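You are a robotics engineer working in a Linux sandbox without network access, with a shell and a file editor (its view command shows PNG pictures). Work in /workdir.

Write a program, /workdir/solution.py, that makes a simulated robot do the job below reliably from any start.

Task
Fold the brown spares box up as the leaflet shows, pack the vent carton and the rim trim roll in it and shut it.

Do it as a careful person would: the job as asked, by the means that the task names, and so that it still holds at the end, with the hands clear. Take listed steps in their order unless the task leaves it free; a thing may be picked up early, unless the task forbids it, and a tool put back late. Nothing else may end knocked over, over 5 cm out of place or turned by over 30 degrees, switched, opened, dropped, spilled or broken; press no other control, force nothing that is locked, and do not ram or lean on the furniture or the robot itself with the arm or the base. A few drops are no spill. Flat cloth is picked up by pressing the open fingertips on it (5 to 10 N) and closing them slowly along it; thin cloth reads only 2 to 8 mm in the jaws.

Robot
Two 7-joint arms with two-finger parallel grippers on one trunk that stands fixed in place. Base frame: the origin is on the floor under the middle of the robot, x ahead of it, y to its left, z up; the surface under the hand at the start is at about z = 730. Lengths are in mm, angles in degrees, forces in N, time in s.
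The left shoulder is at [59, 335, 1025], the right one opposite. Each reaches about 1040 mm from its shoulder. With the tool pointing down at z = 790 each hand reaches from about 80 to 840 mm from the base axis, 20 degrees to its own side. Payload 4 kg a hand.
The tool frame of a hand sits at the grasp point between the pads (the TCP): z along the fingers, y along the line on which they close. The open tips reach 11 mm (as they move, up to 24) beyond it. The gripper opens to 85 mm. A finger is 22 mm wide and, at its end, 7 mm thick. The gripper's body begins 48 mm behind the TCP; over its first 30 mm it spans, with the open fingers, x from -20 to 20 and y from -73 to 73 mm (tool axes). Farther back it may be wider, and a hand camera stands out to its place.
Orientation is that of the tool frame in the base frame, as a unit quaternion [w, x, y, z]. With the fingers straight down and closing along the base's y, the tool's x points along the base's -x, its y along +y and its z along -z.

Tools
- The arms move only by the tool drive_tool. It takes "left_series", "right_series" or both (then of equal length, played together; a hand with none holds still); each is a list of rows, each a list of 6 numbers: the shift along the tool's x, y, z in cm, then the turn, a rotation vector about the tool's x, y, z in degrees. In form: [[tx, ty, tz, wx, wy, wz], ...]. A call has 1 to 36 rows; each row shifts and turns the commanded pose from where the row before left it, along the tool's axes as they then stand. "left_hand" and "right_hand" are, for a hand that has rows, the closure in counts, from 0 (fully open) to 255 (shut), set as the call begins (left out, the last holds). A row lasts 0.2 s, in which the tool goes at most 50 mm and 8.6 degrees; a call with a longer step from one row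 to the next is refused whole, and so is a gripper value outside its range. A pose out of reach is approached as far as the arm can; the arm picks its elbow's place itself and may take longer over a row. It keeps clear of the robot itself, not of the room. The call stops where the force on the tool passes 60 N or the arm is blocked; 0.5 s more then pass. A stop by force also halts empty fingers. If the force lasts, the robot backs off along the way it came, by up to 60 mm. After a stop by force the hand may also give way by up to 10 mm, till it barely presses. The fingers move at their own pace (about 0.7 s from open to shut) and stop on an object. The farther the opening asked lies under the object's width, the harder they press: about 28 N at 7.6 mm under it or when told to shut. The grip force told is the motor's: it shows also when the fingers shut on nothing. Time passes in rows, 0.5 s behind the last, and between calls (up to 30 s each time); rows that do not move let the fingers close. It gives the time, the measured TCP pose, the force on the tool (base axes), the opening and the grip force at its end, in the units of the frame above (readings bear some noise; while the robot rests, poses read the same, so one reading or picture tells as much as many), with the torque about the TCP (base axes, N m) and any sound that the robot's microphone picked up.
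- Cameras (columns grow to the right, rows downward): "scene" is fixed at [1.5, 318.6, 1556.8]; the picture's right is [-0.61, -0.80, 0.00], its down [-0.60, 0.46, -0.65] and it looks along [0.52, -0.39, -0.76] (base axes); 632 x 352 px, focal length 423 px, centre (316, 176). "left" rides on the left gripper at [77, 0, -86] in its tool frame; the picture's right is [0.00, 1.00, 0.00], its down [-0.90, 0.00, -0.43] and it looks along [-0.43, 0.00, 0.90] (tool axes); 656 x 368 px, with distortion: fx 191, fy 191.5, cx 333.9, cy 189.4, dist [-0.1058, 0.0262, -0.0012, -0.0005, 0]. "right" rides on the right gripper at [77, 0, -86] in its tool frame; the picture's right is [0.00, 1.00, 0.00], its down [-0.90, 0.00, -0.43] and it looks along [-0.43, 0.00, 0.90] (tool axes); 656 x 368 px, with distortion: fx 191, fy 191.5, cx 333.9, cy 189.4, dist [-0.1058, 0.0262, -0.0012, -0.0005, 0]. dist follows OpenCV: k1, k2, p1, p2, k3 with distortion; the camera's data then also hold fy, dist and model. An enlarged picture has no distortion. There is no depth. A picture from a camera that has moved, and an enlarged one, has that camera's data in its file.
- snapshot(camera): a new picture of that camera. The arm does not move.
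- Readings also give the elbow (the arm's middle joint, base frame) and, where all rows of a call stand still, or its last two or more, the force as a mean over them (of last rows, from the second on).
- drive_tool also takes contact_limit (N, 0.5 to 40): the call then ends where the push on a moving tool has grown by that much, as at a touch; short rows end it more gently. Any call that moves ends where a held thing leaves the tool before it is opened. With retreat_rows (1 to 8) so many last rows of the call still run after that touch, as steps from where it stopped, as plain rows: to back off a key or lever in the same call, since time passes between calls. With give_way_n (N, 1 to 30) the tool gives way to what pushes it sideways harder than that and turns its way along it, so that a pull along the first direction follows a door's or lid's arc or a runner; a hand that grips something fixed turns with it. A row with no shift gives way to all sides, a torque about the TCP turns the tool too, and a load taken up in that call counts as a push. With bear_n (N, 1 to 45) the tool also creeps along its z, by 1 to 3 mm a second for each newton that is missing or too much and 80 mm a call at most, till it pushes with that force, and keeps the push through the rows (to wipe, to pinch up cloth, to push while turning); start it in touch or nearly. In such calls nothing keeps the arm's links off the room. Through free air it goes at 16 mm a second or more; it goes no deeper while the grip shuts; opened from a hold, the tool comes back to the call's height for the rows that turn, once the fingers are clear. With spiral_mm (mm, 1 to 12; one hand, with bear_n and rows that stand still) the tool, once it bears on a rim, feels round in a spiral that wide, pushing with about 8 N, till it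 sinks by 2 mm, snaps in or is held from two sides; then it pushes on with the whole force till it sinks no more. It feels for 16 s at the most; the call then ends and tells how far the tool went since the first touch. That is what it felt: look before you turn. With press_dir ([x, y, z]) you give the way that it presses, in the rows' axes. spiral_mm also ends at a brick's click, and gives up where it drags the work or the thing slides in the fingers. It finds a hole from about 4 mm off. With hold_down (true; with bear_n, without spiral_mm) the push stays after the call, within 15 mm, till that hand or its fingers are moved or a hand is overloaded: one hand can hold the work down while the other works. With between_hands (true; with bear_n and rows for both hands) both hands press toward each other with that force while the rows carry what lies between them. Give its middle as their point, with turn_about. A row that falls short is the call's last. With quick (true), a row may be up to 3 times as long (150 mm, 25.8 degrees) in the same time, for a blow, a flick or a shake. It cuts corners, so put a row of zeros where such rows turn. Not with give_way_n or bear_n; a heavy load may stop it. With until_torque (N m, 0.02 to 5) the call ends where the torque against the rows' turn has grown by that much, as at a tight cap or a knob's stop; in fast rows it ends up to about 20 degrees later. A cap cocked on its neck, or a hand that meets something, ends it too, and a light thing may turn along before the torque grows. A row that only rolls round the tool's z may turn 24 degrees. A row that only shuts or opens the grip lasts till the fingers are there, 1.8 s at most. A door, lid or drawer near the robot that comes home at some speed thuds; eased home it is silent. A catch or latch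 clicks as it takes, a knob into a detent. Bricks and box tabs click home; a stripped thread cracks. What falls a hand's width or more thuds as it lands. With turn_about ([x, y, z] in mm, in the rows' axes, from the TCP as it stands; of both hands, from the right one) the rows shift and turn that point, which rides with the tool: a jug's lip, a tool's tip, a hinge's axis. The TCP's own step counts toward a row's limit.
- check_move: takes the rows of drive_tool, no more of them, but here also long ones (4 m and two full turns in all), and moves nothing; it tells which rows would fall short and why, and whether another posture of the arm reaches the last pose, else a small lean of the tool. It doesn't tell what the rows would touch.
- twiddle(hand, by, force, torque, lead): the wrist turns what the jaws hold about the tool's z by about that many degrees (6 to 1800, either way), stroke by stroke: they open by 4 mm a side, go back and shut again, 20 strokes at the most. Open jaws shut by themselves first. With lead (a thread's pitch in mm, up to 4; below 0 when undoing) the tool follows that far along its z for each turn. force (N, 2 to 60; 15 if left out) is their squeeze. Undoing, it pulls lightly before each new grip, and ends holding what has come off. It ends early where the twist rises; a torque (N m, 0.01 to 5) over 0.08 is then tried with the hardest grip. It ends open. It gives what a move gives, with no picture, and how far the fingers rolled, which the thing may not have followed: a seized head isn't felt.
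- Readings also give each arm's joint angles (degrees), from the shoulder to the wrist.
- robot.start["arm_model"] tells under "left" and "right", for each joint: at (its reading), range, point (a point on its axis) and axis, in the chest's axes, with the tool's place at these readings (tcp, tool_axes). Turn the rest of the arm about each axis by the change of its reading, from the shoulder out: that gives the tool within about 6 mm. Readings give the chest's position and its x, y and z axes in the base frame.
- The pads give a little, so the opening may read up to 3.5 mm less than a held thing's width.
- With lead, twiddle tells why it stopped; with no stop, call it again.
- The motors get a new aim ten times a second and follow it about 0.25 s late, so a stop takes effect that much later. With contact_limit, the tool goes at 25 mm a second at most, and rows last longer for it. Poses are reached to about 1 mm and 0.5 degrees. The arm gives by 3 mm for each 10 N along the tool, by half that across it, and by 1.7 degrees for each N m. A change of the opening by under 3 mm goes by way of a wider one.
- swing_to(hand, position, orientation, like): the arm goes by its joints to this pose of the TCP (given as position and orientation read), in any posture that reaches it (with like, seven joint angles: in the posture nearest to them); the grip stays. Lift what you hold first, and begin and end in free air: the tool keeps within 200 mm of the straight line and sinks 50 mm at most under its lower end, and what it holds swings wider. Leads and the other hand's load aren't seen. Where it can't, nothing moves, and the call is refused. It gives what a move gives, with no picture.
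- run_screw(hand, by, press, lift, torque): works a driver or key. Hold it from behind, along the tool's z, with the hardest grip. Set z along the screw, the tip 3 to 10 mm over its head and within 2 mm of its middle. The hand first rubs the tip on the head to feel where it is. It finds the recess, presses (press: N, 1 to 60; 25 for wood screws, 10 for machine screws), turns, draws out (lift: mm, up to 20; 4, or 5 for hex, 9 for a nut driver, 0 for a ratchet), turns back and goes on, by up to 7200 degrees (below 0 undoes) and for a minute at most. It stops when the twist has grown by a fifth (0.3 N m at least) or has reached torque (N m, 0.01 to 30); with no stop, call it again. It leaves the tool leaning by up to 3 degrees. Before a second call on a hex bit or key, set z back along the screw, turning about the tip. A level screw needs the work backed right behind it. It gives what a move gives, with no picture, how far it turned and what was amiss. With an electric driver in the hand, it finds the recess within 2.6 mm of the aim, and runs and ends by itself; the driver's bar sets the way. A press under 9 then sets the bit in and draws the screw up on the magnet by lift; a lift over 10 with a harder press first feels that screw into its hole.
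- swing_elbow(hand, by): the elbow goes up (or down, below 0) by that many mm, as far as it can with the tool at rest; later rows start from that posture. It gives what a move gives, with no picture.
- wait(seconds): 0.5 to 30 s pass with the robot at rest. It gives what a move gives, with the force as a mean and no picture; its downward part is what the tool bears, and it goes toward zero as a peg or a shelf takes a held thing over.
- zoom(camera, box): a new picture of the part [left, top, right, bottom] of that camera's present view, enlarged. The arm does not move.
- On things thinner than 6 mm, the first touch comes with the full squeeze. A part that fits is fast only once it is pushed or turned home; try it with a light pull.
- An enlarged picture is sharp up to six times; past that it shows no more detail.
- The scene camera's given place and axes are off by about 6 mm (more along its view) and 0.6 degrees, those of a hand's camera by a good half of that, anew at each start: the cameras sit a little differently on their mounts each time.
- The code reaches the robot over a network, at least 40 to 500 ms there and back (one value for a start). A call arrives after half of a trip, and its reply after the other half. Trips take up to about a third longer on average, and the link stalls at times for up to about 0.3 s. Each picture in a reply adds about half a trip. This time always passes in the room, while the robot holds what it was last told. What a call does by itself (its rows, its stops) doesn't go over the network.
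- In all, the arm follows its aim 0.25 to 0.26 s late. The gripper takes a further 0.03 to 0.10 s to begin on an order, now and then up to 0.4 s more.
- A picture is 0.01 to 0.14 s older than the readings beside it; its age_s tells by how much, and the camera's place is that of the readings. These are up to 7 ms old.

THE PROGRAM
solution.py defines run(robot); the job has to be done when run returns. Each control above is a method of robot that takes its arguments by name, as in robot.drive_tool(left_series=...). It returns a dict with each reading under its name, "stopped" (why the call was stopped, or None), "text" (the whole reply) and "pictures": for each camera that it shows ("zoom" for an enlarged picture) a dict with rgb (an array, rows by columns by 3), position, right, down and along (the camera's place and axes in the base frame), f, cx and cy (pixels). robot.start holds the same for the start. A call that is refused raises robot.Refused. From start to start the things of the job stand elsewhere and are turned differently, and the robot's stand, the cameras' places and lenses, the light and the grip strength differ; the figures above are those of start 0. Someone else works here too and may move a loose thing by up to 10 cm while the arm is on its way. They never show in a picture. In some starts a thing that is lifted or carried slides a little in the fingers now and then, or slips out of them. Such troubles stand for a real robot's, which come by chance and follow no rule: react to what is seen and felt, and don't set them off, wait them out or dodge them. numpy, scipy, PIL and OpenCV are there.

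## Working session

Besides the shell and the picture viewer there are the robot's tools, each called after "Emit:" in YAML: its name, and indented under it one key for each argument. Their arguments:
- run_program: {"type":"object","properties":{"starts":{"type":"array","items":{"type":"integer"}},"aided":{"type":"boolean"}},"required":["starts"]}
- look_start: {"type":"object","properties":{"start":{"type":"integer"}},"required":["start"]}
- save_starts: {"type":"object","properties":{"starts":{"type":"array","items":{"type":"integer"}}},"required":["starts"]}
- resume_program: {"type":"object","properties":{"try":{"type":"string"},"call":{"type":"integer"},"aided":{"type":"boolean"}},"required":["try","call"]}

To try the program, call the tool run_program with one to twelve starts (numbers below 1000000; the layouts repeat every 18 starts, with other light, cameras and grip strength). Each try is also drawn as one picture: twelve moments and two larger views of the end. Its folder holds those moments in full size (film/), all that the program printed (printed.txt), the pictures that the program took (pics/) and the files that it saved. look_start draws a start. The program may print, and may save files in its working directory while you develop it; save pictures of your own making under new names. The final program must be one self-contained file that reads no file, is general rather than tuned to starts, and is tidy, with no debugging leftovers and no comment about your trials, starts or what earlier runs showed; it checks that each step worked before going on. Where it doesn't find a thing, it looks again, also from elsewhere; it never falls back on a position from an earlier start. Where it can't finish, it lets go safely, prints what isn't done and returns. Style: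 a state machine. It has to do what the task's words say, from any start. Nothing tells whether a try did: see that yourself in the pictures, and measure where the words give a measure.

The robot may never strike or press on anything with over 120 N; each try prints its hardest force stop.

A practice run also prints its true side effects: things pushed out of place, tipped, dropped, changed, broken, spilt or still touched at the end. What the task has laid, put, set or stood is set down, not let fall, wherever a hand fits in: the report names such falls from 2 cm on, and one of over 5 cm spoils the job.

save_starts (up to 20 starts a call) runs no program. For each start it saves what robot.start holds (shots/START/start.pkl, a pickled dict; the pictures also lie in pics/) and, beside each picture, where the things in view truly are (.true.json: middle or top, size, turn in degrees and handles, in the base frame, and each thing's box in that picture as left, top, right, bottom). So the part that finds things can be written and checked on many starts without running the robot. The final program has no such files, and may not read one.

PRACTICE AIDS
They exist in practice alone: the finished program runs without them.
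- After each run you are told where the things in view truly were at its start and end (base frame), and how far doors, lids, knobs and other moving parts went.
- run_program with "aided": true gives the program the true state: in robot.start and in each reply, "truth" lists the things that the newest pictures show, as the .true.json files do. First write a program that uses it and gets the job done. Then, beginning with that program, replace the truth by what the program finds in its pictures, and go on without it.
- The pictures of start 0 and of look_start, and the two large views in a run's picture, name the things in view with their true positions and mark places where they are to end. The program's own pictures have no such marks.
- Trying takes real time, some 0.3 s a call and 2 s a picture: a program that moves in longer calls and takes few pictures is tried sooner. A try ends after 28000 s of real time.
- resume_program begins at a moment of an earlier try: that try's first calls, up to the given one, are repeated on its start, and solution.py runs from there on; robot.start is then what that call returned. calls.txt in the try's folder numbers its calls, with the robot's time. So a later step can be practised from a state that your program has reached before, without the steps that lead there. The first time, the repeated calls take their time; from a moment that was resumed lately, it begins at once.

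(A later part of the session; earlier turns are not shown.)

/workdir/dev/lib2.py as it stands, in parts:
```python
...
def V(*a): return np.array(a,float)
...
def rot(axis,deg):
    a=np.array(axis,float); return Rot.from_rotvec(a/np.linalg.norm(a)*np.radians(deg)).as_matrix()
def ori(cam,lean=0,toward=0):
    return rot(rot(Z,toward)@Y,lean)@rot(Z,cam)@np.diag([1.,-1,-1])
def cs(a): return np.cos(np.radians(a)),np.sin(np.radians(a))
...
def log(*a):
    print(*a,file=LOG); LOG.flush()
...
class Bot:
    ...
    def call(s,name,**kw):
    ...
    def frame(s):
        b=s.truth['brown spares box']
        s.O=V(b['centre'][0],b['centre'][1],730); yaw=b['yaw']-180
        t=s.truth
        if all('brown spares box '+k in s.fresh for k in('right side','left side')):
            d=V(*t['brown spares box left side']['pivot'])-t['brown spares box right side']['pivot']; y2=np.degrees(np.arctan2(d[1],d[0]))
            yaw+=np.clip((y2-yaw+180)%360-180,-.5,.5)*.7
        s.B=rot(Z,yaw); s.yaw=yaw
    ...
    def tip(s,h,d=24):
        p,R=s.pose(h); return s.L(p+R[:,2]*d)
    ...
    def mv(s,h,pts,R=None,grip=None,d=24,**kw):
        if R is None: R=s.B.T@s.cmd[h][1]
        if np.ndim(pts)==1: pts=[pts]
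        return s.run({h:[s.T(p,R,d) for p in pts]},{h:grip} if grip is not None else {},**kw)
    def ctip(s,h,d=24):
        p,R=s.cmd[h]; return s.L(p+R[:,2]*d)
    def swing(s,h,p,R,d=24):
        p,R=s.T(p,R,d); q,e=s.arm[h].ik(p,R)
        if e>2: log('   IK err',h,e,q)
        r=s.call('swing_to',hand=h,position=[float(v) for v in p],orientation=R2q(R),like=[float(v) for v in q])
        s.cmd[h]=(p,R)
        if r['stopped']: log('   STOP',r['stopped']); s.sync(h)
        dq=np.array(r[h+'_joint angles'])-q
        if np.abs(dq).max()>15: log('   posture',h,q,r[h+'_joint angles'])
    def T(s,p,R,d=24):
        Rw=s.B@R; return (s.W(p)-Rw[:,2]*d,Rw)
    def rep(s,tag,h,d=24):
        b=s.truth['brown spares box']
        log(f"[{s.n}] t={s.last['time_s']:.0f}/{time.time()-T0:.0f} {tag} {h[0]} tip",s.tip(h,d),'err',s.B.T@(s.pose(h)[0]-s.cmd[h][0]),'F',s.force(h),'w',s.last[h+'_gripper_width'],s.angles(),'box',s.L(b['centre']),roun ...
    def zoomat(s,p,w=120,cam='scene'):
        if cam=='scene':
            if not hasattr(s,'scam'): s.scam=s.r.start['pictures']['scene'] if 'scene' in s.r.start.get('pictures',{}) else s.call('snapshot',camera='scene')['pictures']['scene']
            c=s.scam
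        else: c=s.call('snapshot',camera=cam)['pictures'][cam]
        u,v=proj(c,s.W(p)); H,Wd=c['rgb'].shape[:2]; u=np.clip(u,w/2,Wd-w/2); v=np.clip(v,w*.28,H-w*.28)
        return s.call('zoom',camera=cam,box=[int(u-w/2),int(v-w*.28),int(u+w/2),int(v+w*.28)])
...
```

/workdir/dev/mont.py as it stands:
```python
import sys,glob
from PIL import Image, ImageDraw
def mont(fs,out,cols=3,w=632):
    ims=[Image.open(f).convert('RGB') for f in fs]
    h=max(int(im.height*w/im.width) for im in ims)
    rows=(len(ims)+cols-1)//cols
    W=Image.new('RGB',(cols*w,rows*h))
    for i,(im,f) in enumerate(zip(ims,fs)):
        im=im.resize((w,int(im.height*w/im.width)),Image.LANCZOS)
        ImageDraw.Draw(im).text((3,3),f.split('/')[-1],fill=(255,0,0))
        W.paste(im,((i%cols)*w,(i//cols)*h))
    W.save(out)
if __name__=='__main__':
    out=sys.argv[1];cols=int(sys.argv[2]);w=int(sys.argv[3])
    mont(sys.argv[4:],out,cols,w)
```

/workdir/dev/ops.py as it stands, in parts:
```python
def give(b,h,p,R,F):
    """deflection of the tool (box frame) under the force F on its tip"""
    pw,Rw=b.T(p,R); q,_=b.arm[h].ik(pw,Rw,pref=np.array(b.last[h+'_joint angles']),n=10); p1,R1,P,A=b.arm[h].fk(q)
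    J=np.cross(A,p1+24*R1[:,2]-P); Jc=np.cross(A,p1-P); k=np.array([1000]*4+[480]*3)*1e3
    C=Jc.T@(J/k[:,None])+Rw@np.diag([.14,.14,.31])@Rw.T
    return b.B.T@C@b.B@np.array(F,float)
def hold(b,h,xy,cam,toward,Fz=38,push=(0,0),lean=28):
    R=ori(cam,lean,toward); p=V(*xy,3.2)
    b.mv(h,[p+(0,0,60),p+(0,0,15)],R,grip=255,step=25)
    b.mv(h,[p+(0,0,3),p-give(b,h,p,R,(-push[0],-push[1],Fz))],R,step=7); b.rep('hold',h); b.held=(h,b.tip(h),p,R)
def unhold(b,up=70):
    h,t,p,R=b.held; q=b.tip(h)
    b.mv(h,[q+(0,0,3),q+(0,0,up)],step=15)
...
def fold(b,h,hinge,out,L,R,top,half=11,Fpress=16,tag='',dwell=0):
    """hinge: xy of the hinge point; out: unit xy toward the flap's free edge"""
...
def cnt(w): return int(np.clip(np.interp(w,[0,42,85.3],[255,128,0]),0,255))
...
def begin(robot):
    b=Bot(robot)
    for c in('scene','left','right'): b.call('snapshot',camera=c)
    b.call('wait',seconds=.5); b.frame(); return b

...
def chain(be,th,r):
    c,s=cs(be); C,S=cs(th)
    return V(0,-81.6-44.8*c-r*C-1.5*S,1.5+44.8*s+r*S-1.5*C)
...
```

View /workdir/m1.png

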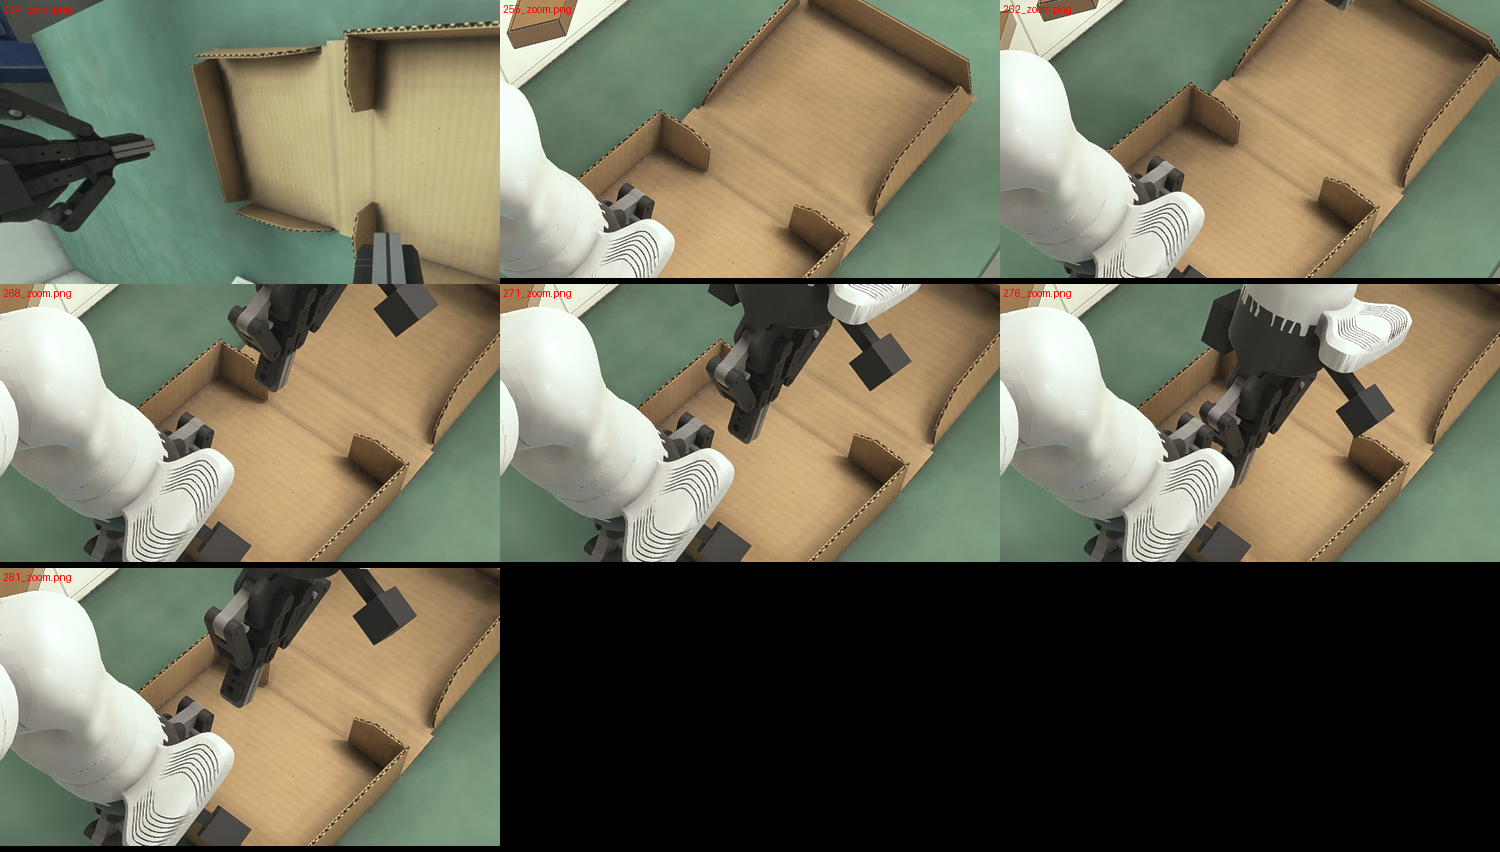

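```bash
cd /workdir; cat dev/lib2.py dev/ops.py > solution.py; cat >> solution.py <<'E'
def run(robot):
    b=begin(robot); h='right'
    b.swing('right',(0,-310,150),ori(180)); b.mv(h,(0,-310,45),grip=255)
    for th in(17,25,35,50,70,80,90):
        b.mv(h,chain(th*.75,th,154.7)+V(0,-10,-18),ori(180),step=10); b.rep(f'sweep {th}',h)
    b.zoomat((0,-60,60),200)
    for th in range(100,181,10):
        be=67+(th-90)*23/90; lean=(th-90)/90*20
        b.mv(h,chain(be,th,135-(th-90)/90*25)+rot(X,lean)@V(0,-6.5,0)*(1 if th<160 else 0),ori(180,lean,270)); b.rep(f'sweep {th}',h)
        if th in(140,160): b.zoomat((0,-20,60),200)
    log('DOWN',b.n)
    b.mv(h,b.ctip(h)+(0,0,-4)); b.rep('press',h)
    b.mv(h,b.ctip(h)+(0,0,-4)); b.rep('press',h)
    b.zoomat((0,-20,60),200)
    for dz in(12,10,20,40): b.mv(h,b.ctip(h)+(0,0,dz)); b.rep('up',h)
    b.zoomat((0,-20,60),200)
E
```

```text
(no output)
```

Emit:
resume_program:
  try: "024_start4"
  call: 208
  aided: true

```text
start 4: the program ran to its end; ended at 505 s after 34 calls; force stops 0; side effects: spares box front is still touched; spares box roll is still touched; spares box lid is still touched; picture: runs/025_start4/film.png
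truly, at the start (base frame, mm): brown spares box middle [466.0, -7.0, 731.0], turned 174.0 degrees; vent carton middle [385.0, 251.0, 744.0], turned 99.0 degrees; brown spares box inside top [466.0, -9.0, 733.0], turned 174.0 degrees; rim trim roll middle [594.0, 234.0, 740.0], turned 11.0 degrees; brown spares box inner wall middle [482.0, 147.0, 731.0], turned to 0.0 degrees (shut 90.0, open 0.0); brown spares box back wall middle [456.0, -111.0, 731.0], turned to -0.0 degrees (shut 90.0, open 0.0); brown spares box wall top middle [479.0, 122.0, 731.0], turned to -0.0 degrees (shut 90.0, open 0.0); brown spares box front wall middle [477.0, 96.0, 731.0], turned to -0.0 degrees (shut 90.0, open 0.0); brown spares box lid middle [446.0, -210.0, 731.0], turned to 0.0 degrees (shut 90.0, open 0.0); brown spares box right back ear middle [337.0, -98.0, 731.0], turned to 0.0 degrees (shut 90.0, open 0.0); brown spares box left front ear middle [595.0, 87.0, 731.0], turned to -0.0 degrees (shut 90.0, open 0.0); brown spares box left back ear middle [574.0, -123.0, 731.0], turned to 0.0 degrees (shut 90.0, open 0.0); brown spares box right side middle [348.0, 5.0, 731.0], turned to 0.0 degrees (shut 90.0, open 0.0); brown spares box right lid wing middle [337.0, -201.0, 731.0], turned to 0.0 degrees (shut 90.0, open 0.0); brown spares box left side middle [585.0, -19.0, 731.0], turned to 0.0 degrees (shut 90.0, open 0.0); brown spares box left lid wing middle [554.0, -224.0, 731.0], turned to 0.0 degrees (shut 90.0, open 0.0)
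truly, at the end (base frame, mm): brown spares box middle [459.0, -3.0, 731.0], turned 175.0 degrees; vent carton middle [385.0, 251.0, 744.0], turned 99.0 degrees; brown spares box inside top [459.0, -5.0, 733.0], turned 175.0 degrees; rim trim roll middle [594.0, 234.0, 740.0], turned 11.0 degrees; brown spares box wall top middle [467.0, 75.0, 777.0], turned to 85.5 degrees (shut 90.0, open 0.0); brown spares box lid flap middle [464.0, 45.0, 840.0], turned to 101.2 degrees (shut 90.0, open 0.0); brown spares box front wall middle [467.0, 78.0, 754.0], turned to 89.9 degrees (shut 90.0, open 0.0); brown spares box inner wall middle [466.0, 71.0, 755.0], turned to 93.5 degrees (shut 90.0, open 0.0); brown spares box lid middle [457.0, -26.0, 817.0], turned to 65.3 degrees (shut 90.0, open 0.0); brown spares box right lid wing middle [370.0, -6.0, 804.0], turned to 101.4 degrees (shut 90.0, open 0.0); brown spares box left lid wing middle [546.0, -23.0, 804.0], turned to 101.3 degrees (shut 90.0, open 0.0); brown spares box right side middle [363.0, 6.0, 754.0], turned to 89.4 degrees (shut 90.0, open 0.0); brown spares box left side middle [555.0, -12.0, 754.0], turned to 89.4 degrees (shut 90.0, open 0.0); brown spares box back wall middle [451.0, -87.0, 754.0], turned to 82.6 degrees (shut 90.0, open 0.0); brown spares box right back ear middle [381.0, -75.0, 754.0], turned to 89.0 degrees (shut 90.0, open 0.0); brown spares box left back ear middle [523.0, -88.0, 754.0], turned to 89.0 degrees (shut 90.0, open 0.0)
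truly, parts that move: brown spares box inner wall turns from 90 (shut) to 0 (open) degrees: 0 at the start, 0 to 93.6 on the way, 93.5 at the end; brown spares box back wall turns from 90 (shut) to 0 (open) degrees: -0 at the start, -0.2 to 90.6 on the way, 82.6 at the end; brown spares box wall top turns from 90 (shut) to 0 (open) degrees: -0 at the start, -0 to 85.5 on the way, 85.5 at the end; brown spares box front wall turns from 90 (shut) to 0 (open) degrees: -0 at the start, -0 to 90.1 on the way, 89.9 at the end; brown spares box lid turns from 90 (shut) to 0 (open) degrees: 0 at the start, 0 to 92.2 on the way, 65.3 at the end; brown spares box right back ear turns from 90 (shut) to 0 (open) degrees: 0 at the start, 0 to 90.1 on the way, 89 at the end; brown spares box left front ear turns from 90 (shut) to 0 (open) degrees: -0 at the start, -0 to -0 on the way, -0 at the end; brown spares box left back ear turns from 90 (shut) to 0 (open) degrees: 0 at the start, 0 to 89.2 on the way, 89 at the end
```

```bash
cd /workdir; d=$(ls -d runs/*|tail -1); sed 's/WT=86 IW=94//' $d/log.txt; python dev/mont.py m1.png 3 500 $d/pics/*zoom.png
```

```text
[7] t=478/56 sweep 17 r tip [   0.3 -287.6   37.6] err [ 0.3 -3.8  0.4] F [-0.8 -3.9  1. ] w 0.0 NS=89 FS=89 NFE=90 NBE=87 FBE=87? FW=89  BW=12 LID=1 NW=102 FWg=101 FL=97 box [1.  0.1 1. ] -0.0 0
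[8] t=479/58 sweep 25 r tip [   0.1 -279.9   61.5] err [ 0.1 -4.8 -0.4] F [ 0.2 -7.4  3.3] w 0.0 NS=89 FS=89 NFE=90 NBE=87 FBE=87 FW=89  BW=12? LID=4 NW=102 FWg=101 FL=100 box [1.  0.1 1. ] -0.0 0
[9] t=481/61 sweep 35 r tip [   1.8 -264.9   91.4] err [ 1.8 -5.3  0.6] F [ 1.1 -7.6  4.4] w 0.0 NS=89 FS=89 NFE=90 NBE=87 FBE=87 FW=90  BW=12? LID=9 NW=102 FWg=101 FL=101 box [0.9 1.1 1. ] 1.0 0
[10] t=483/64 sweep 50 r tip [   1.3 -232.7  130.2] err [ 1.3 -4.7  1.9] F [-1.1 -8.3  8.4] w 0.0 NS=89 FS=89 NFE=90 NBE=87 FBE=87 FW=90  BW=12? LID=22 NW=102 FWg=101 FL=101 box [0.9 1.1 1. ] 1.0 0
[11] t=485/67 sweep 70 r tip [   2.  -174.1  164.5] err [ 1.9 -0.9  0.6] F [-0.4 -2.3  0.9] w 0.0 NS=89 FS=89 NFE=90 NBE=87 FBE=87? FW=90  BW=36 LID=37 NW=102 FWg=101 FL=101 box [0.9 1.1 1. ] 1.0 0
[12] t=487/70 sweep 80 r tip [   0.  -142.9  175.3] err [-0.1 -0.5  0.9] F [-0.1 -0.4  0.5] w 0.0 NS=89 FS=89 NFE=90 NBE=87 FBE=87? FW=90  BW=45 LID=38 NW=102 FWg=101 FL=101 box [0.9 1.1 1. ] 1.0 0
[13] t=489/72 sweep 90 r tip [  -0.6 -110.6  180.4] err [-0.7 -0.2  0.8] F [ 0.1 -1.  -0.3] w 0.0 NS=89 FS=89 NFE=90 NBE=87 FBE=87? FW=90  BW=53 LID=41 NW=102 FWg=101 FL=101 box [0.9 1.1 2. ] 1.0 0
[16] t=490/76 sweep 100 r tip [ -0.5 -82.7 175.4] err [-0.5 -0.3  1.7] F [ 0.3 -0.1  0.4] w 0.0 NS=89 FS=89 NFE=90 NBE=87 FBE=87? FW=90  BW=58 LID=46 NW=102 FWg=101 FL=101 box [0.9 1.1 1. ] 1.0 0
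[17] t=491/77 sweep 110 r tip [ -0.1 -58.3 167.5] err [-0.1  0.8  1.7] F [-0.1 -0.4  0.5] w 0.0 NS=89 FS=89 NFE=90 NBE=87 FBE=87? FW=90  BW=65 LID=47 NW=102 FWg=101 FL=101 box [0.9 1.1 2. ] 1.0 0
[18] t=492/78 sweep 120 r tip [  0.2 -38.2 155.9] err [ 0.2 -0.4  1.5] F [ 0.6 -0.5  0. ] w 0.0 NS=89 FS=89 NFE=90 NBE=88 FBE=87? FW=90  BW=71 LID=49 NW=102 FWg=101 FL=101 box [0.9 1.1 2. ] 1.0 0
[19] t=493/80 sweep 130 r tip [ -0.8 -20.9 141.8] err [-0.9 -1.4  1.7] F [-0.2 -0.3  0.7] w 0.0 NS=89 FS=89 NFE=90 NBE=89 FBE=87? FW=90  BW=78 LID=49 NW=101 FWg=101 FL=101 box [0.9 1.1 1. ] 1.0 0
[20] t=494/81 sweep 140 r tip [ -1.7  -4.7 125.7] err [-1.7 -0.6  2.4] F [-0.6 -0.2  1.1] w 0.0 NS=89 FS=89 NFE=90 NBE=89 FBE=87? FW=90  BW=88 LID=48 NW=101 FWg=101 FL=101 box [0.9 1.1 1. ] 1.0 0
[22] t=495/84 sweep 150 r tip [ -0.4   6.3 105.7] err [-0.4 -1.5  0.9] F [-0.1 -1.6  0. ] w 0.0 NS=89 FS=89 NFE=90 NBE=90 FBE=87? FW=90  BW=91 LID=56 NW=101 FWg=101 FL=101 box [0.9 1.1 2. ] 1.0 0
[23] t=496/85 sweep 160 r tip [-0.3 21.  87.4] err [-0.3 -1.3  0.4] F [-0.6 -0.8  0. ] w 0.0 NS=89 FS=89 NFE=90 NBE=90 FBE=87? FW=90  BW=90 LID=68 NW=101 FWg=101 FL=101 box [0.9 1.1 1. ] 1.0 0
[25] t=497/88 sweep 170 r tip [ 0.5 26.5 68.2] err [ 0.5 -0.6  0.9] F [ 1.4 -0.6  0.1] w 0.0 NS=89 FS=89 NFE=90 NBE=90 FBE=87? FW=90  BW=90 LID=79 NW=101 FWg=101 FL=101 box [0.9 1.1 1. ] 1.0 0
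[26] t=498/90 sweep 180 r tip [ 0.3 27.1 48.5] err [ 0.2 -1.3  0.7] F [-0.3 -0.4  1.7] w 0.0 NS=89 FS=89 NFE=90 NBE=90 FBE=87? FW=90  BW=90 LID=90 NW=101 FWg=101 FL=101 box [0.9 1.1 1. ] 1.0 0
DOWN 26
[27] t=499/91 press r tip [ 0.4 27.3 44.9] err [ 0.3 -1.1  1.1] F [0.2 0.3 2.1] w 0.0 NS=89 FS=89 NFE=90 NBE=90 FBE=87? FW=90  BW=90 LID=92 NW=101 FWg=101 FL=101 box [0.9 1.1 1. ] 1.0 0
[28] t=500/93 press r tip [ 0.4 27.3 43.6] err [ 0.3 -1.1  3.8] F [-1.2 -2.   7.3] w 0.0 NS=89 FS=89 NFE=90 NBE=90 FBE=87? FW=90  BW=91 LID=92 NW=101 FWg=101 FL=101 box [0.9 1.1 1. ] 1.0 0
[30] t=501/96 up r tip [-1.4 27.5 51.4] err [-1.4 -0.8 -0.4] F [ 0.3 -0.1  0.7] w 0.0 NS=89 FS=89 NFE=90 NBE=90 FBE=87? FW=90  BW=90 LID=89 NW=101 FWg=101 FL=101 box [0.9 1.1 1. ] 1.0 0
[31] t=502/97 up r tip [-0.5 27.8 62.2] err [-0.5 -0.5  0.4] F [-0.6 -0.1  0. ] w 0.0 NS=89 FS=89 NFE=90 NBE=90 FBE=87? FW=90  BW=89 LID=84 NW=101 FWg=101 FL=101 box [0.9 1.1 1. ] 1.0 0
[32] t=504/99 up r tip [ 1.  28.3 81.4] err [ 0.9  0.  -0.4] F [-0.4 -0.5  1.8] w 0.0 NS=89 FS=89 NFE=90 NBE=90? FBE=89 FW=90  BW=86 LID=78 NW=101 FWg=101 FL=101 box [0.9 1.1 1. ] 1.0 0
[33] t=505/100 up r tip [  0.7  29.3 121.8] err [0.6 1.  0. ] F [-0.1 -0.6 -0.4] w 0.0 NS=89 FS=89 NFE=90 NBE=89 FBE=89? FW=90  BW=82 LID=65 NW=101 FWg=101 FL=101 box [0.9 1.1 1. ] 1.0 0
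```

View /workdir/m1.png

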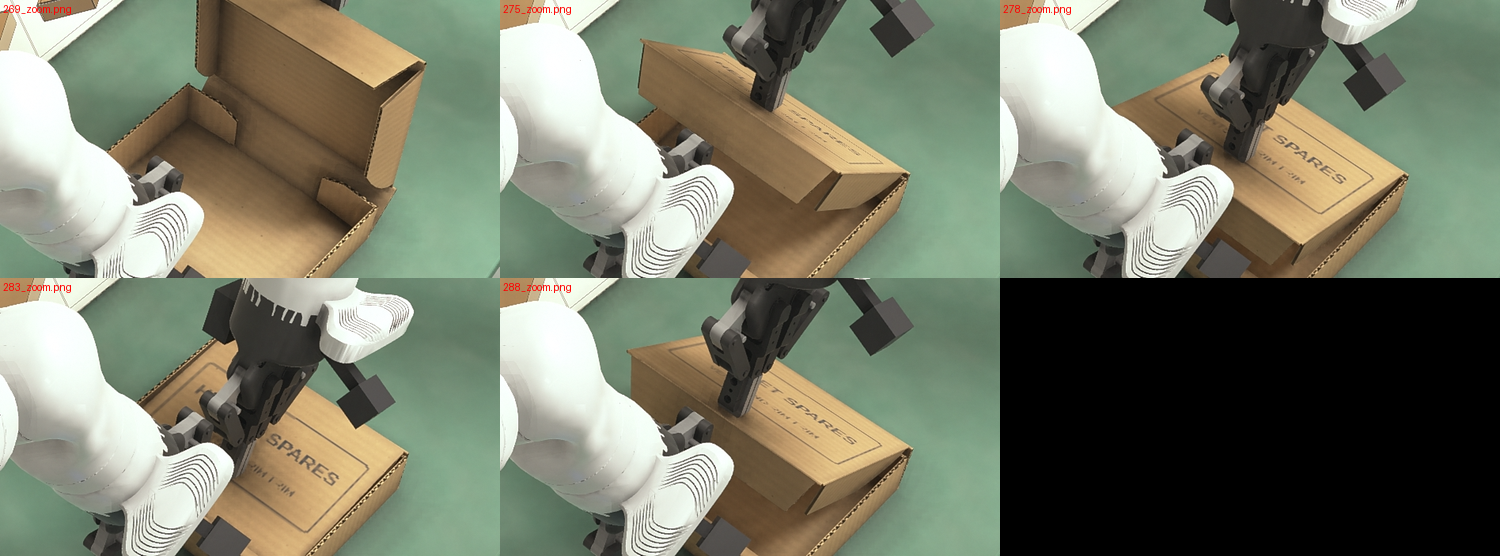

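```bash
cd /workdir; cat >> dev/ops.py <<'E'
def handcloud():
    P=[]
    def box(x0,x1,y0,y1,z0,z1):
        g=[np.linspace(a,b,max(2,int((b-a)/8)+2)) for a,b in((x0,x1),(y0,y1),(z0,z1))]
        P.append(np.stack(np.meshgrid(*g),-1).reshape(-1,3))
    box(-11,11,-6.5,6.5,-13,24); box(-7.5,7.5,-12.7,12.7,-10,18)
    for z,y in((-15,24),(-22,33),(-35,42),(-50,54),(-62,62),(-75,55)): box(-19,19,-y,y,z-4,z+4)
    for z in np.arange(-48,-330,-10):
        r=37.5 if z>-135 else 47
        P.append(np.array([(r*np.cos(a),r*np.sin(a),z) for a in np.arange(0,6.28,.25)]))
    box(-55,-35,-20,20,-130,-90); box(35,99,-16,16,-116,-83); box(35,80,-47,47,-170,-135)
    return np.vstack(P)
def gap(a,b):
    from scipy.spatial import cKDTree
    H=handcloud(); A=a[0]+(H-(0,0,24))@a[1].T; B=b[0]+(H-(0,0,24))@b[1].T
    d,i=cKDTree(A).query(B); return d.min()
def anchor(b,h='left',x=-30,Fz=25):
    R=ori(180,65,90); p=V(x,77,53.7)
    b.mv(h,[p+(0,0,15)],R,grip=255,step=25)
    b.mv(h,[p+(0,0,3),p-give(b,h,p,R,(0,0,Fz))],R,step=7); b.rep('hold',h); b.held=(h,b.tip(h),p,R)
def lid_pinch(b,h='right',top=105,tilt=.3):
    R=ori(180)
    b.mv(h,[(0,-290,80),(0,-288,14)],R,grip=cnt(50),step=30); b.mv(h,(0,-279,16),R,grip=255); b.mv(h,(0,-279,16),R); b.rep('pinch',h)
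    for ts in np.array_split(np.arange(5,top+1,5),5):
        way=[]
        for t in ts:
            R=ori(180,t*tilt,90); be=min(90,t*.85); way.append(b.T(chain(be,t,153.2)-R[:,2]*14.5+1.5*V(0,*cs(t)[::-1]),R))
        b.run({h:way}); b.rep(f'lift {t}',h)
    log('UP',b.n)
    for ts in [(95,85,75,65,55,45)]:
        way=[]
        for t in ts:
            R=ori(180,t*tilt,90); be=min(90,t*.9); way.append(b.T(chain(be,t,153.2)-R[:,2]*14.5+1.5*V(0,*cs(t)[::-1]),R))
        b.run({h:way}); b.rep(f'lift {t}',h)
    b.mv(h,b.ctip(h),grip=cnt(40)); b.mv(h,b.ctip(h)+(0,0,60)); b.rep('free',h); log('FREE',b.n)
def flap_pt(al,phi,r):
    """outer face of the flap, lid open by al"""
    c,s=cs(al); C,S=cs(al-phi)
    return V(0,-81.6+153.2*c+r*C-1.5*S,46.3+153.2*s+r*S+1.5*C)
E
cat dev/lib2.py dev/ops.py > /tmp/t.py; cat >> /tmp/t.py <<'E'
A=(V(-30,77,53.7),ori(180,65,90))
for cam in(180,270):
  for x in(20,30,40):
    print(cam,x,[round(gap(A,(flap_pt(al,ph,20)+(x,11,0),ori(cam,l,270))),1) for al,ph in((25,50),(18,95),(9,92)) for l in(0,10)])
E
cd /tmp; python t.py; cd /workdir; cat dev/lib2.py dev/ops.py > solution.py; cat >> solution.py <<'E'
def run(robot):
    b=begin(robot); h='right'
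    b.swing('left',(0,-160,100),ori(180,28,90)); b.swing('right',(0,-330,100),ori(270)); b.frame()
    hold(b,'left',(0,-160),180,90,push=(0,-8))
    fold(b,'right',(0,-279.6),(0,-1),36.9,ori(270),100,Fpress=0)
    unhold(b); b.mv('left',[(0,-100,120),(0,80,120)]); b.swing('left',(-30,77,110),ori(180,65,90)); b.swing('right',(0,-300,100),ori(180)); b.frame()
    anchor(b); b.zoomat((0,80,50),150); lid_pinch(b)
    b.zoomat((0,-60,60),250)
E
```

```text
180 20 [np.float64(13.1), np.float64(18.8), np.float64(12.1), np.float64(13.4), np.float64(6.9), np.float64(12.0)]
180 30 [np.float64(22.6), np.float64(26.3), np.float64(22.0), np.float64(22.8), np.float64(12.3), np.float64(21.0)]
180 40 [np.float64(32.4), np.float64(35.1), np.float64(29.6), np.float64(32.6), np.float64(20.7), np.float64(27.6)]
270 20 [np.float64(15.1), np.float64(21.5), np.float64(9.4), np.float64(14.9), np.float64(2.6), np.float64(6.0)]
270 30 [np.float64(19.7), np.float64(26.5), np.float64(12.2), np.float64(18.9), np.float64(3.0), np.float64(9.8)]
270 40 [np.float64(25.4), np.float64(31.0), np.float64(19.3), np.float64(24.8), np.float64(8.4), np.float64(13.4)]
```

Emit:
resume_program:
  try: "021_start4"
  call: 148
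  aided: true

```text
start 4: the program ran to its end; ended at 419 s after 37 calls; force stops 0; side effects: spares box front is still touched; spares box roll is still touched; spares box does not stay where it was left; picture: runs/026_start4/film.png
truly, at the start (base frame, mm): brown spares box middle [466.0, -7.0, 731.0], turned 174.0 degrees; vent carton middle [385.0, 251.0, 744.0], turned 99.0 degrees; brown spares box inside top [466.0, -9.0, 733.0], turned 174.0 degrees; rim trim roll middle [594.0, 234.0, 740.0], turned 11.0 degrees; brown spares box inner wall middle [482.0, 147.0, 731.0], turned to 0.0 degrees (shut 90.0, open 0.0); brown spares box back wall middle [456.0, -111.0, 731.0], turned to -0.0 degrees (shut 90.0, open 0.0); brown spares box wall top middle [479.0, 122.0, 731.0], turned to -0.0 degrees (shut 90.0, open 0.0); brown spares box front wall middle [477.0, 96.0, 731.0], turned to -0.0 degrees (shut 90.0, open 0.0); brown spares box lid middle [446.0, -210.0, 731.0], turned to 0.0 degrees (shut 90.0, open 0.0); brown spares box right back ear middle [337.0, -98.0, 731.0], turned to 0.0 degrees (shut 90.0, open 0.0); brown spares box left front ear middle [595.0, 87.0, 731.0], turned to -0.0 degrees (shut 90.0, open 0.0); brown spares box left back ear middle [574.0, -123.0, 731.0], turned to 0.0 degrees (shut 90.0, open 0.0); brown spares box right side middle [348.0, 5.0, 731.0], turned to 0.0 degrees (shut 90.0, open 0.0); brown spares box right lid wing middle [337.0, -201.0, 731.0], turned to 0.0 degrees (shut 90.0, open 0.0); brown spares box left side middle [585.0, -19.0, 731.0], turned to 0.0 degrees (shut 90.0, open 0.0); brown spares box left lid wing middle [554.0, -224.0, 731.0], turned to 0.0 degrees (shut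 90.0, open 0.0)
truly, at the end (base frame, mm): brown spares box middle [458.0, -6.0, 734.0], turned 174.0 degrees; vent carton middle [385.0, 251.0, 744.0], turned 99.0 degrees; brown spares box inside top [458.0, -7.0, 735.0], turned 174.0 degrees; rim trim roll middle [594.0, 234.0, 740.0], turned 11.0 degrees; brown spares box wall top middle [466.0, 74.0, 777.0], turned to 85.6 degrees (shut 90.0, open 0.0); brown spares box front wall middle [466.0, 77.0, 754.0], turned to 89.3 degrees (shut 90.0, open 0.0); brown spares box inner wall middle [466.0, 70.0, 755.0], turned to 93.5 degrees (shut 90.0, open 0.0); brown spares box right front ear middle [398.0, 80.0, 754.0], turned to 89.6 degrees (shut 90.0, open 0.0); brown spares box lid flap middle [435.0, -242.0, 872.0], turned to 36.9 degrees (shut 90.0, open 0.0); brown spares box right side middle [362.0, 5.0, 757.0], turned to 89.0 degrees (shut 90.0, open 0.0); brown spares box left side middle [555.0, -14.0, 757.0], turned to 89.0 degrees (shut 90.0, open 0.0); brown spares box lid middle [441.0, -185.0, 800.0], turned to 31.4 degrees (shut 90.0, open 0.0); brown spares box right lid wing middle [348.0, -166.0, 815.0], turned to 82.3 degrees (shut 90.0, open 0.0); brown spares box left lid wing middle [538.0, -185.0, 814.0], turned to 72.7 degrees (shut 90.0, open 0.0); brown spares box right back ear middle [379.0, -77.0, 759.0], turned to 87.0 degrees (shut 90.0, open 0.0); brown spares box left back ear middle [522.0, -91.0, 759.0], turned to 87.3 degrees (shut 90.0, open 0.0)
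truly, parts that move: brown spares box inner wall turns from 90 (shut) to 0 (open) degrees: 0 at the start, 0 to 93.6 on the way, 93.5 at the end; brown spares box back wall turns from 90 (shut) to 0 (open) degrees: -0 at the start, -1 to 21.7 on the way, 11.3 at the end; brown spares box wall top turns from 90 (shut) to 0 (open) degrees: -0 at the start, -0 to 85.6 on the way, 85.6 at the end; brown spares box front wall turns from 90 (shut) to 0 (open) degrees: -0 at the start, -0 to 90.6 on the way, 89.3 at the end; brown spares box lid turns from 90 (shut) to 0 (open) degrees: 0 at the start, -0.2 to 73.3 on the way, 31.4 at the end; brown spares box right back ear turns from 90 (shut) to 0 (open) degrees: 0 at the start, 0 to 87 on the way, 87 at the end; brown spares box left front ear turns from 90 (shut) to 0 (open) degrees: -0 at the start, -0 to -0 on the way, -0 at the end; brown spares box left back ear turns from 90 (shut) to 0 (open) degrees: 0 at the start, 0 to 87.3 on the way, 87.3 at the end
```

```bash
cd /workdir; d=$(ls -d runs/*|tail -1); sed 's/WT=86 IW=94//; s/NS=89 FS=89//' $d/log.txt; python dev/mont.py m1.png 3 500 $d/pics/*zoom.png
```

```text
[8] t=360/23 hold l tip [   0.8 -159.9    3.2] err [ 8.2 -1.6 25.3] F [ 2.2  6.9 35.3] w 0.1  NBE=87 FBE=87 FW=89  NW=82 FWg=73 box [-0.9 -1.1  2. ] -0.2 0
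[11] t=365/29 preload r tip [   0.4 -328.3    0. ] err [ -0.3 -11.2   0.9] F [ -1.4 -16.5   2.7] w 0.0  NBE=87 FBE=87 FW=89  NW=82 FWg=73 box [-0.9 -1.1  2. ] 0.8 0
[12] t=366/31 lift r tip [   0.1 -323.2   18.7] err [  0.1 -11.3   0.6] F [ -0.  -18.5   5.1] w 0.0  NBE=87 FBE=87 FW=89  NW=82 FWg=73 FL=30 box [-0.9 -1.1  2. ] 0.8 0
[13] t=368/33 rest r tip [  -0.3 -337.7    1.1] err [-0.3 -0.2  0.1] F [-0.7 -0.2  0.3] w 0.0  NBE=87 FBE=87 FW=89  NW=82 FWg=73 FL=9 box [-0.9 -1.1  2. ] 0.8 0
  follow [-0.1 -0.1  0. ]
[14] t=370/36 sweep r tip [   0.5 -290.2   30.2] err [ 0.2 -2.1  0.2] F [-0.7 -3.9  1.8] w 0.0  NBE=87 FBE=87 FW=89  NW=82 FWg=73 FL=95 box [-0.8 -1.   2. ] 0.8 0
[15] t=371/37 press 98.5 r tip [  -0.1 -286.6   30.8] err [-0.2 -2.3 -0.7] F [ 0.  -4.2 -1. ] w 0.0  NBE=87 FBE=87 FW=89  NW=82 FWg=73 FL=102 box [-0.8 -1.   2. ] 0.8 0
[16] t=372/38 press 99.4 r tip [  -0.1 -286.1   31.3] err [-0.3 -2.7 -0. ] F [ 0.  -4.  -0.8] w 0.0  NBE=87 FBE=87 FW=89  NW=82 FWg=73 FL=102 box [-0.8 -1.   2. ] 0.8 0
[17] t=374/40 rest r tip [  -0.  -317.    76.5] err [-0.1  0.5  1.5] F [-1.   0.5  0.2] w 0.0  NBE=87 FBE=87 FW=89  NW=82 FWg=73 FL=53 box [-0.8 -1.   2. ] 0.8 0
[23] t=401/59 hold l tip [-30.   77.6  50.7] err [-0.4 -2.2  9.4] F [-0.3 -0.5 20.9] w 0.1  NBE=87 FBE=87 FW=89  BW=-1 NW=82 FWg=73 FL=53 box [0. 0. 2.] -0.2 1
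[28] t=406/65 pinch r tip [   0.9 -279.7   17. ] err [ 0.8 -0.5  1. ] F [ 0.5 -2.9  2.5] w 3.2  NFE=90 NBE=87 FBE=87? FW=89  BW=-1 NW=82 FWg=73 FL=90 box [0. 0. 2.] -0.2 0
[29] t=408/67 lift 25 r tip [  -0.7 -261.3   97.1] err [-0.6 -1.   0.2] F [ 1.2 -3.8  1.2] w 2.9  NFE=90 NBE=87 FBE=87? FW=89  BW=12 LID=13 NW=82 FWg=73 FL=72 box [0. 0. 3.] -0.2 1
[30] t=409/69 lift 45 r tip [  -0.3 -222.   152.5] err [-0.2 -0.2  0.8] F [-1.3 -2.4  0. ] w 3.0  NFE=90 NBE=87 FBE=87? FW=90  BW=16 LID=30 NW=82 FWg=73 FL=56 box [0. 0. 5.] -0.2 3
[31] t=411/72 lift 65 r tip [   0.1 -166.8  190.7] err [ 0.2  0.4 -0.1] F [-0.1 -1.2 -0.3] w 3.1  NFE=91 NBE=87 FBE=87? FW=90  BW=17 LID=50 NW=82 FWg=73 FL=39 box [0. 0. 8.] -0.2 5
[32] t=412/74 lift 85 r tip [  -0.8 -103.1  209.5] err [-0.6 -0.7 -0.4] F [ 0.7 -1.2 -0.6] w 3.1  NFE=91 NBE=87 FBE=87? FW=91  BW=22 LID=65 NW=82 FWg=73 FL=22 box [ 0.  0. 11.] -0.2 7
[33] t=414/76 lift 105 r tip [ -0.2 -33.9 207.5] err [-0.1  1.1  0.8] F [-0.1 -1.6 -0.2] w 3.2  NFE=91 NBE=87 FBE=87 FW=91  BW=22? LID=73 NW=82 FWg=73 FL=5 box [ 0.  0. 14.] -0.2 9
UP 33
[34] t=416/80 lift 45 r tip [   0.3 -221.   152.7] err [ 0.1 -0.5 -0.3] F [ 0.5  0.9 -0.4] w 2.7  NFE=90 NBE=87 FBE=87? FW=89  BW=12 LID=36 NW=82 FWg=73 FL=53 box [ 0.2 -2.   5. ] -0.2 2
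[36] t=418/82 free r tip [  -0.4 -222.4  213.1] err [-0.5 -1.7  0. ] F [ 0.7 -1.  -0.8] w 40.7  NFE=90 NBE=87 FBE=87 FW=89  BW=11? LID=31 NW=82 FWg=73 FL=37 box [ 0.2 -2.   4. ] -0.2 2
FREE 36
```

View /workdir/m1.png

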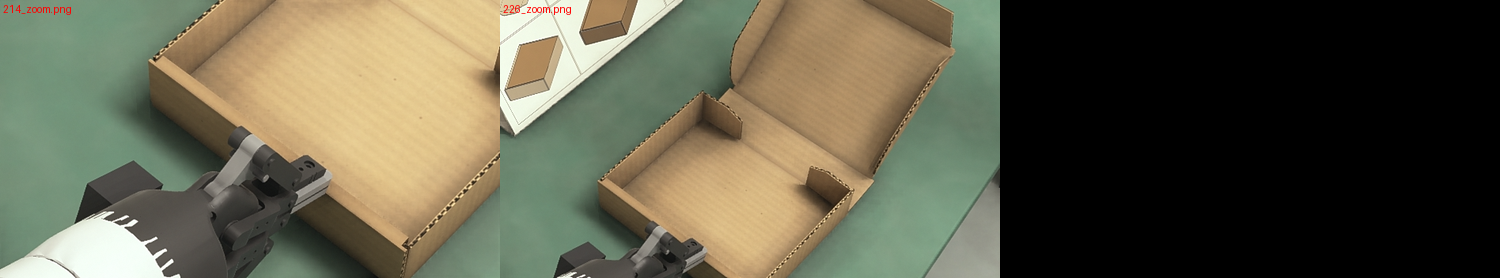

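```bash
cd /workdir; cat >> dev/ops.py <<'E'
def back_up(b,h='right',top=100,tilt=.4,dwell=5):
    R=ori(180)
    b.mv(h,[(0,-290,80),(0,-288,14)],R,grip=cnt(50),step=30); b.mv(h,(0,-279,16),R,grip=255); b.mv(h,(0,-279,16),R); b.rep('pinch',h)
    def T(t):
        R=ori(180,t*tilt,90); be=min(90,t*.9); return b.T(chain(be,t,153.7)-R[:,2]*14.5+1.5*V(0,*cs(t)[::-1]),R)
    for ts in np.array_split(np.arange(5,top+1,5),4):
        b.run({h:[T(t) for t in ts]}); b.rep(f'lift {ts[-1]}',h)
    b.call('wait',seconds=dwell); b.rep('dwell',h)
    b.run({h:[T(t) for t in range(top-10,44,-10)]}); b.rep('back',h)
    b.mv(h,b.ctip(h),grip=cnt(40)); b.mv(h,b.ctip(h)-50*(b.B.T@b.cmd[h][1])[:,2]); b.rep('free',h); log('FREE',b.n)
def sweep(b,h='right',x=30,end=155):
    b.mv(h,[(x,-290,230),(x,-290,115)],ori(180),grip=255)
    for th in(40,50,60,70,80,90):
        b.mv(h,chain(min(90,th*.85),th,154.7)+V(x,-10,-18),ori(180),step=15); b.rep(f'sweep {th}',h)
    for th in list(range(100,end,10))+[end]:
        be=min(90,76+(th-90)*.5)
        b.mv(h,chain(be,th,135)+V(x,-6.5,0),ori(180)); b.rep(f'sweep {th}',h)
E
cat dev/lib2.py dev/ops.py > solution.py; cat >> solution.py <<'E'
def run(robot):
    b=begin(robot); h='right'
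    b.swing('left',(0,-20,100),ori(180,28,90)); b.swing('right',(0,-300,100),ori(180)); b.frame()
    hold(b,'left',(0,-20),180,90,Fz=25); back_up(b); unhold(b,100)
    b.mv('left',(0,80,120)); b.swing('left',(-30,77,110),ori(180,65,90)); b.frame()
    anchor(b,Fz=20); sweep(b); log('SWEPT',b.n)
    b.zoomat((0,-20,60),200)
E
```

```text
(no output)
```

Emit:
resume_program:
  try: "026_start4"
  call: 165
  aided: true

```text
start 4: the program ran to its end; ended at 446 s after 40 calls; force stops 1, the hardest at 70 N; side effects: spares box roll is still touched; spares box lid is still touched; picture: runs/027_start4/film.png
truly, at the start (base frame, mm): brown spares box middle [466.0, -7.0, 731.0], turned 174.0 degrees; vent carton middle [385.0, 251.0, 744.0], turned 99.0 degrees; brown spares box inside top [466.0, -9.0, 733.0], turned 174.0 degrees; rim trim roll middle [594.0, 234.0, 740.0], turned 11.0 degrees; brown spares box inner wall middle [482.0, 147.0, 731.0], turned to 0.0 degrees (shut 90.0, open 0.0); brown spares box back wall middle [456.0, -111.0, 731.0], turned to -0.0 degrees (shut 90.0, open 0.0); brown spares box wall top middle [479.0, 122.0, 731.0], turned to -0.0 degrees (shut 90.0, open 0.0); brown spares box front wall middle [477.0, 96.0, 731.0], turned to -0.0 degrees (shut 90.0, open 0.0); brown spares box lid middle [446.0, -210.0, 731.0], turned to 0.0 degrees (shut 90.0, open 0.0); brown spares box right back ear middle [337.0, -98.0, 731.0], turned to 0.0 degrees (shut 90.0, open 0.0); brown spares box left front ear middle [595.0, 87.0, 731.0], turned to -0.0 degrees (shut 90.0, open 0.0); brown spares box left back ear middle [574.0, -123.0, 731.0], turned to 0.0 degrees (shut 90.0, open 0.0); brown spares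 box right side middle [348.0, 5.0, 731.0], turned to 0.0 degrees (shut 90.0, open 0.0); brown spares box right lid wing middle [337.0, -201.0, 731.0], turned to 0.0 degrees (shut 90.0, open 0.0); brown spares box left side middle [585.0, -19.0, 731.0], turned to 0.0 degrees (shut 90.0, open 0.0); brown spares box left lid wing middle [554.0, -224.0, 731.0], turned to 0.0 degrees (shut 90.0, open 0.0)
truly, at the end (base frame, mm): brown spares box middle [461.0, 14.0, 743.0], turned 176.0 degrees; vent carton middle [385.0, 251.0, 744.0], turned 99.0 degrees; rim trim roll middle [594.0, 234.0, 740.0], turned 11.0 degrees; brown spares box wall top middle [467.0, 98.0, 777.0], turned to 82.4 degrees (shut 90.0, open 0.0); brown spares box lid flap middle [466.0, 79.0, 889.0], turned to 53.6 degrees (shut 90.0, open 0.0); brown spares box front wall middle [467.0, 98.0, 754.0], turned to 89.6 degrees (shut 90.0, open 0.0); brown spares box inner wall middle [467.0, 91.0, 756.0], turned to 96.6 degrees (shut 90.0, open 0.0); brown spares box lid middle [460.0, 1.0, 847.0], turned to 42.7 degrees (shut 90.0, open 0.0); brown spares box left lid wing middle [558.0, 6.0, 836.0], turned to 72.0 degrees (shut 90.0, open 0.0); brown spares box right side middle [365.0, 25.0, 766.0], turned to 88.7 degrees (shut 90.0, open 0.0); brown spares box right lid wing middle [366.0, 21.0, 835.0], turned to 78.3 degrees (shut 90.0, open 0.0); brown spares box left side middle [558.0, 10.0, 766.0], turned to 88.7 degrees (shut 90.0, open 0.0); brown spares box left back ear middle [528.0, -61.0, 777.0], turned to 100.4 degrees (shut 90.0, open 0.0); brown spares box back wall middle [455.0, -63.0, 778.0], turned to 91.0 degrees (shut 90.0, open 0.0); brown spares box right back ear middle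 [384.0, -50.0, 777.0], turned to 100.3 degrees (shut 90.0, open 0.0); spares box leaflet middle [777.0, -168.0, 863.0], turned -94.0 degrees
truly, parts that move: brown spares box inner wall turns from 90 (shut) to 0 (open) degrees: 0 at the start, 0 to 96.6 on the way, 96.6 at the end; brown spares box back wall turns from 90 (shut) to 0 (open) degrees: -0 at the start, -0.2 to 91 on the way, 91 at the end; brown spares box wall top turns from 90 (shut) to 0 (open) degrees: -0 at the start, -0 to 85.5 on the way, 82.4 at the end; brown spares box front wall turns from 90 (shut) to 0 (open) degrees: -0 at the start, -0 to 89.6 on the way, 89.6 at the end; brown spares box lid turns from 90 (shut) to 0 (open) degrees: 0 at the start, -0.1 to 43.4 on the way, 42.7 at the end; brown spares box right back ear turns from 90 (shut) to 0 (open) degrees: 0 at the start, 0 to 100.3 on the way, 100.3 at the end; brown spares box left front ear turns from 90 (shut) to 0 (open) degrees: -0 at the start, -0 to -0 on the way, -0 at the end; brown spares box left back ear turns from 90 (shut) to 0 (open) degrees: 0 at the start, 0 to 100.4 on the way, 100.4 at the end
```

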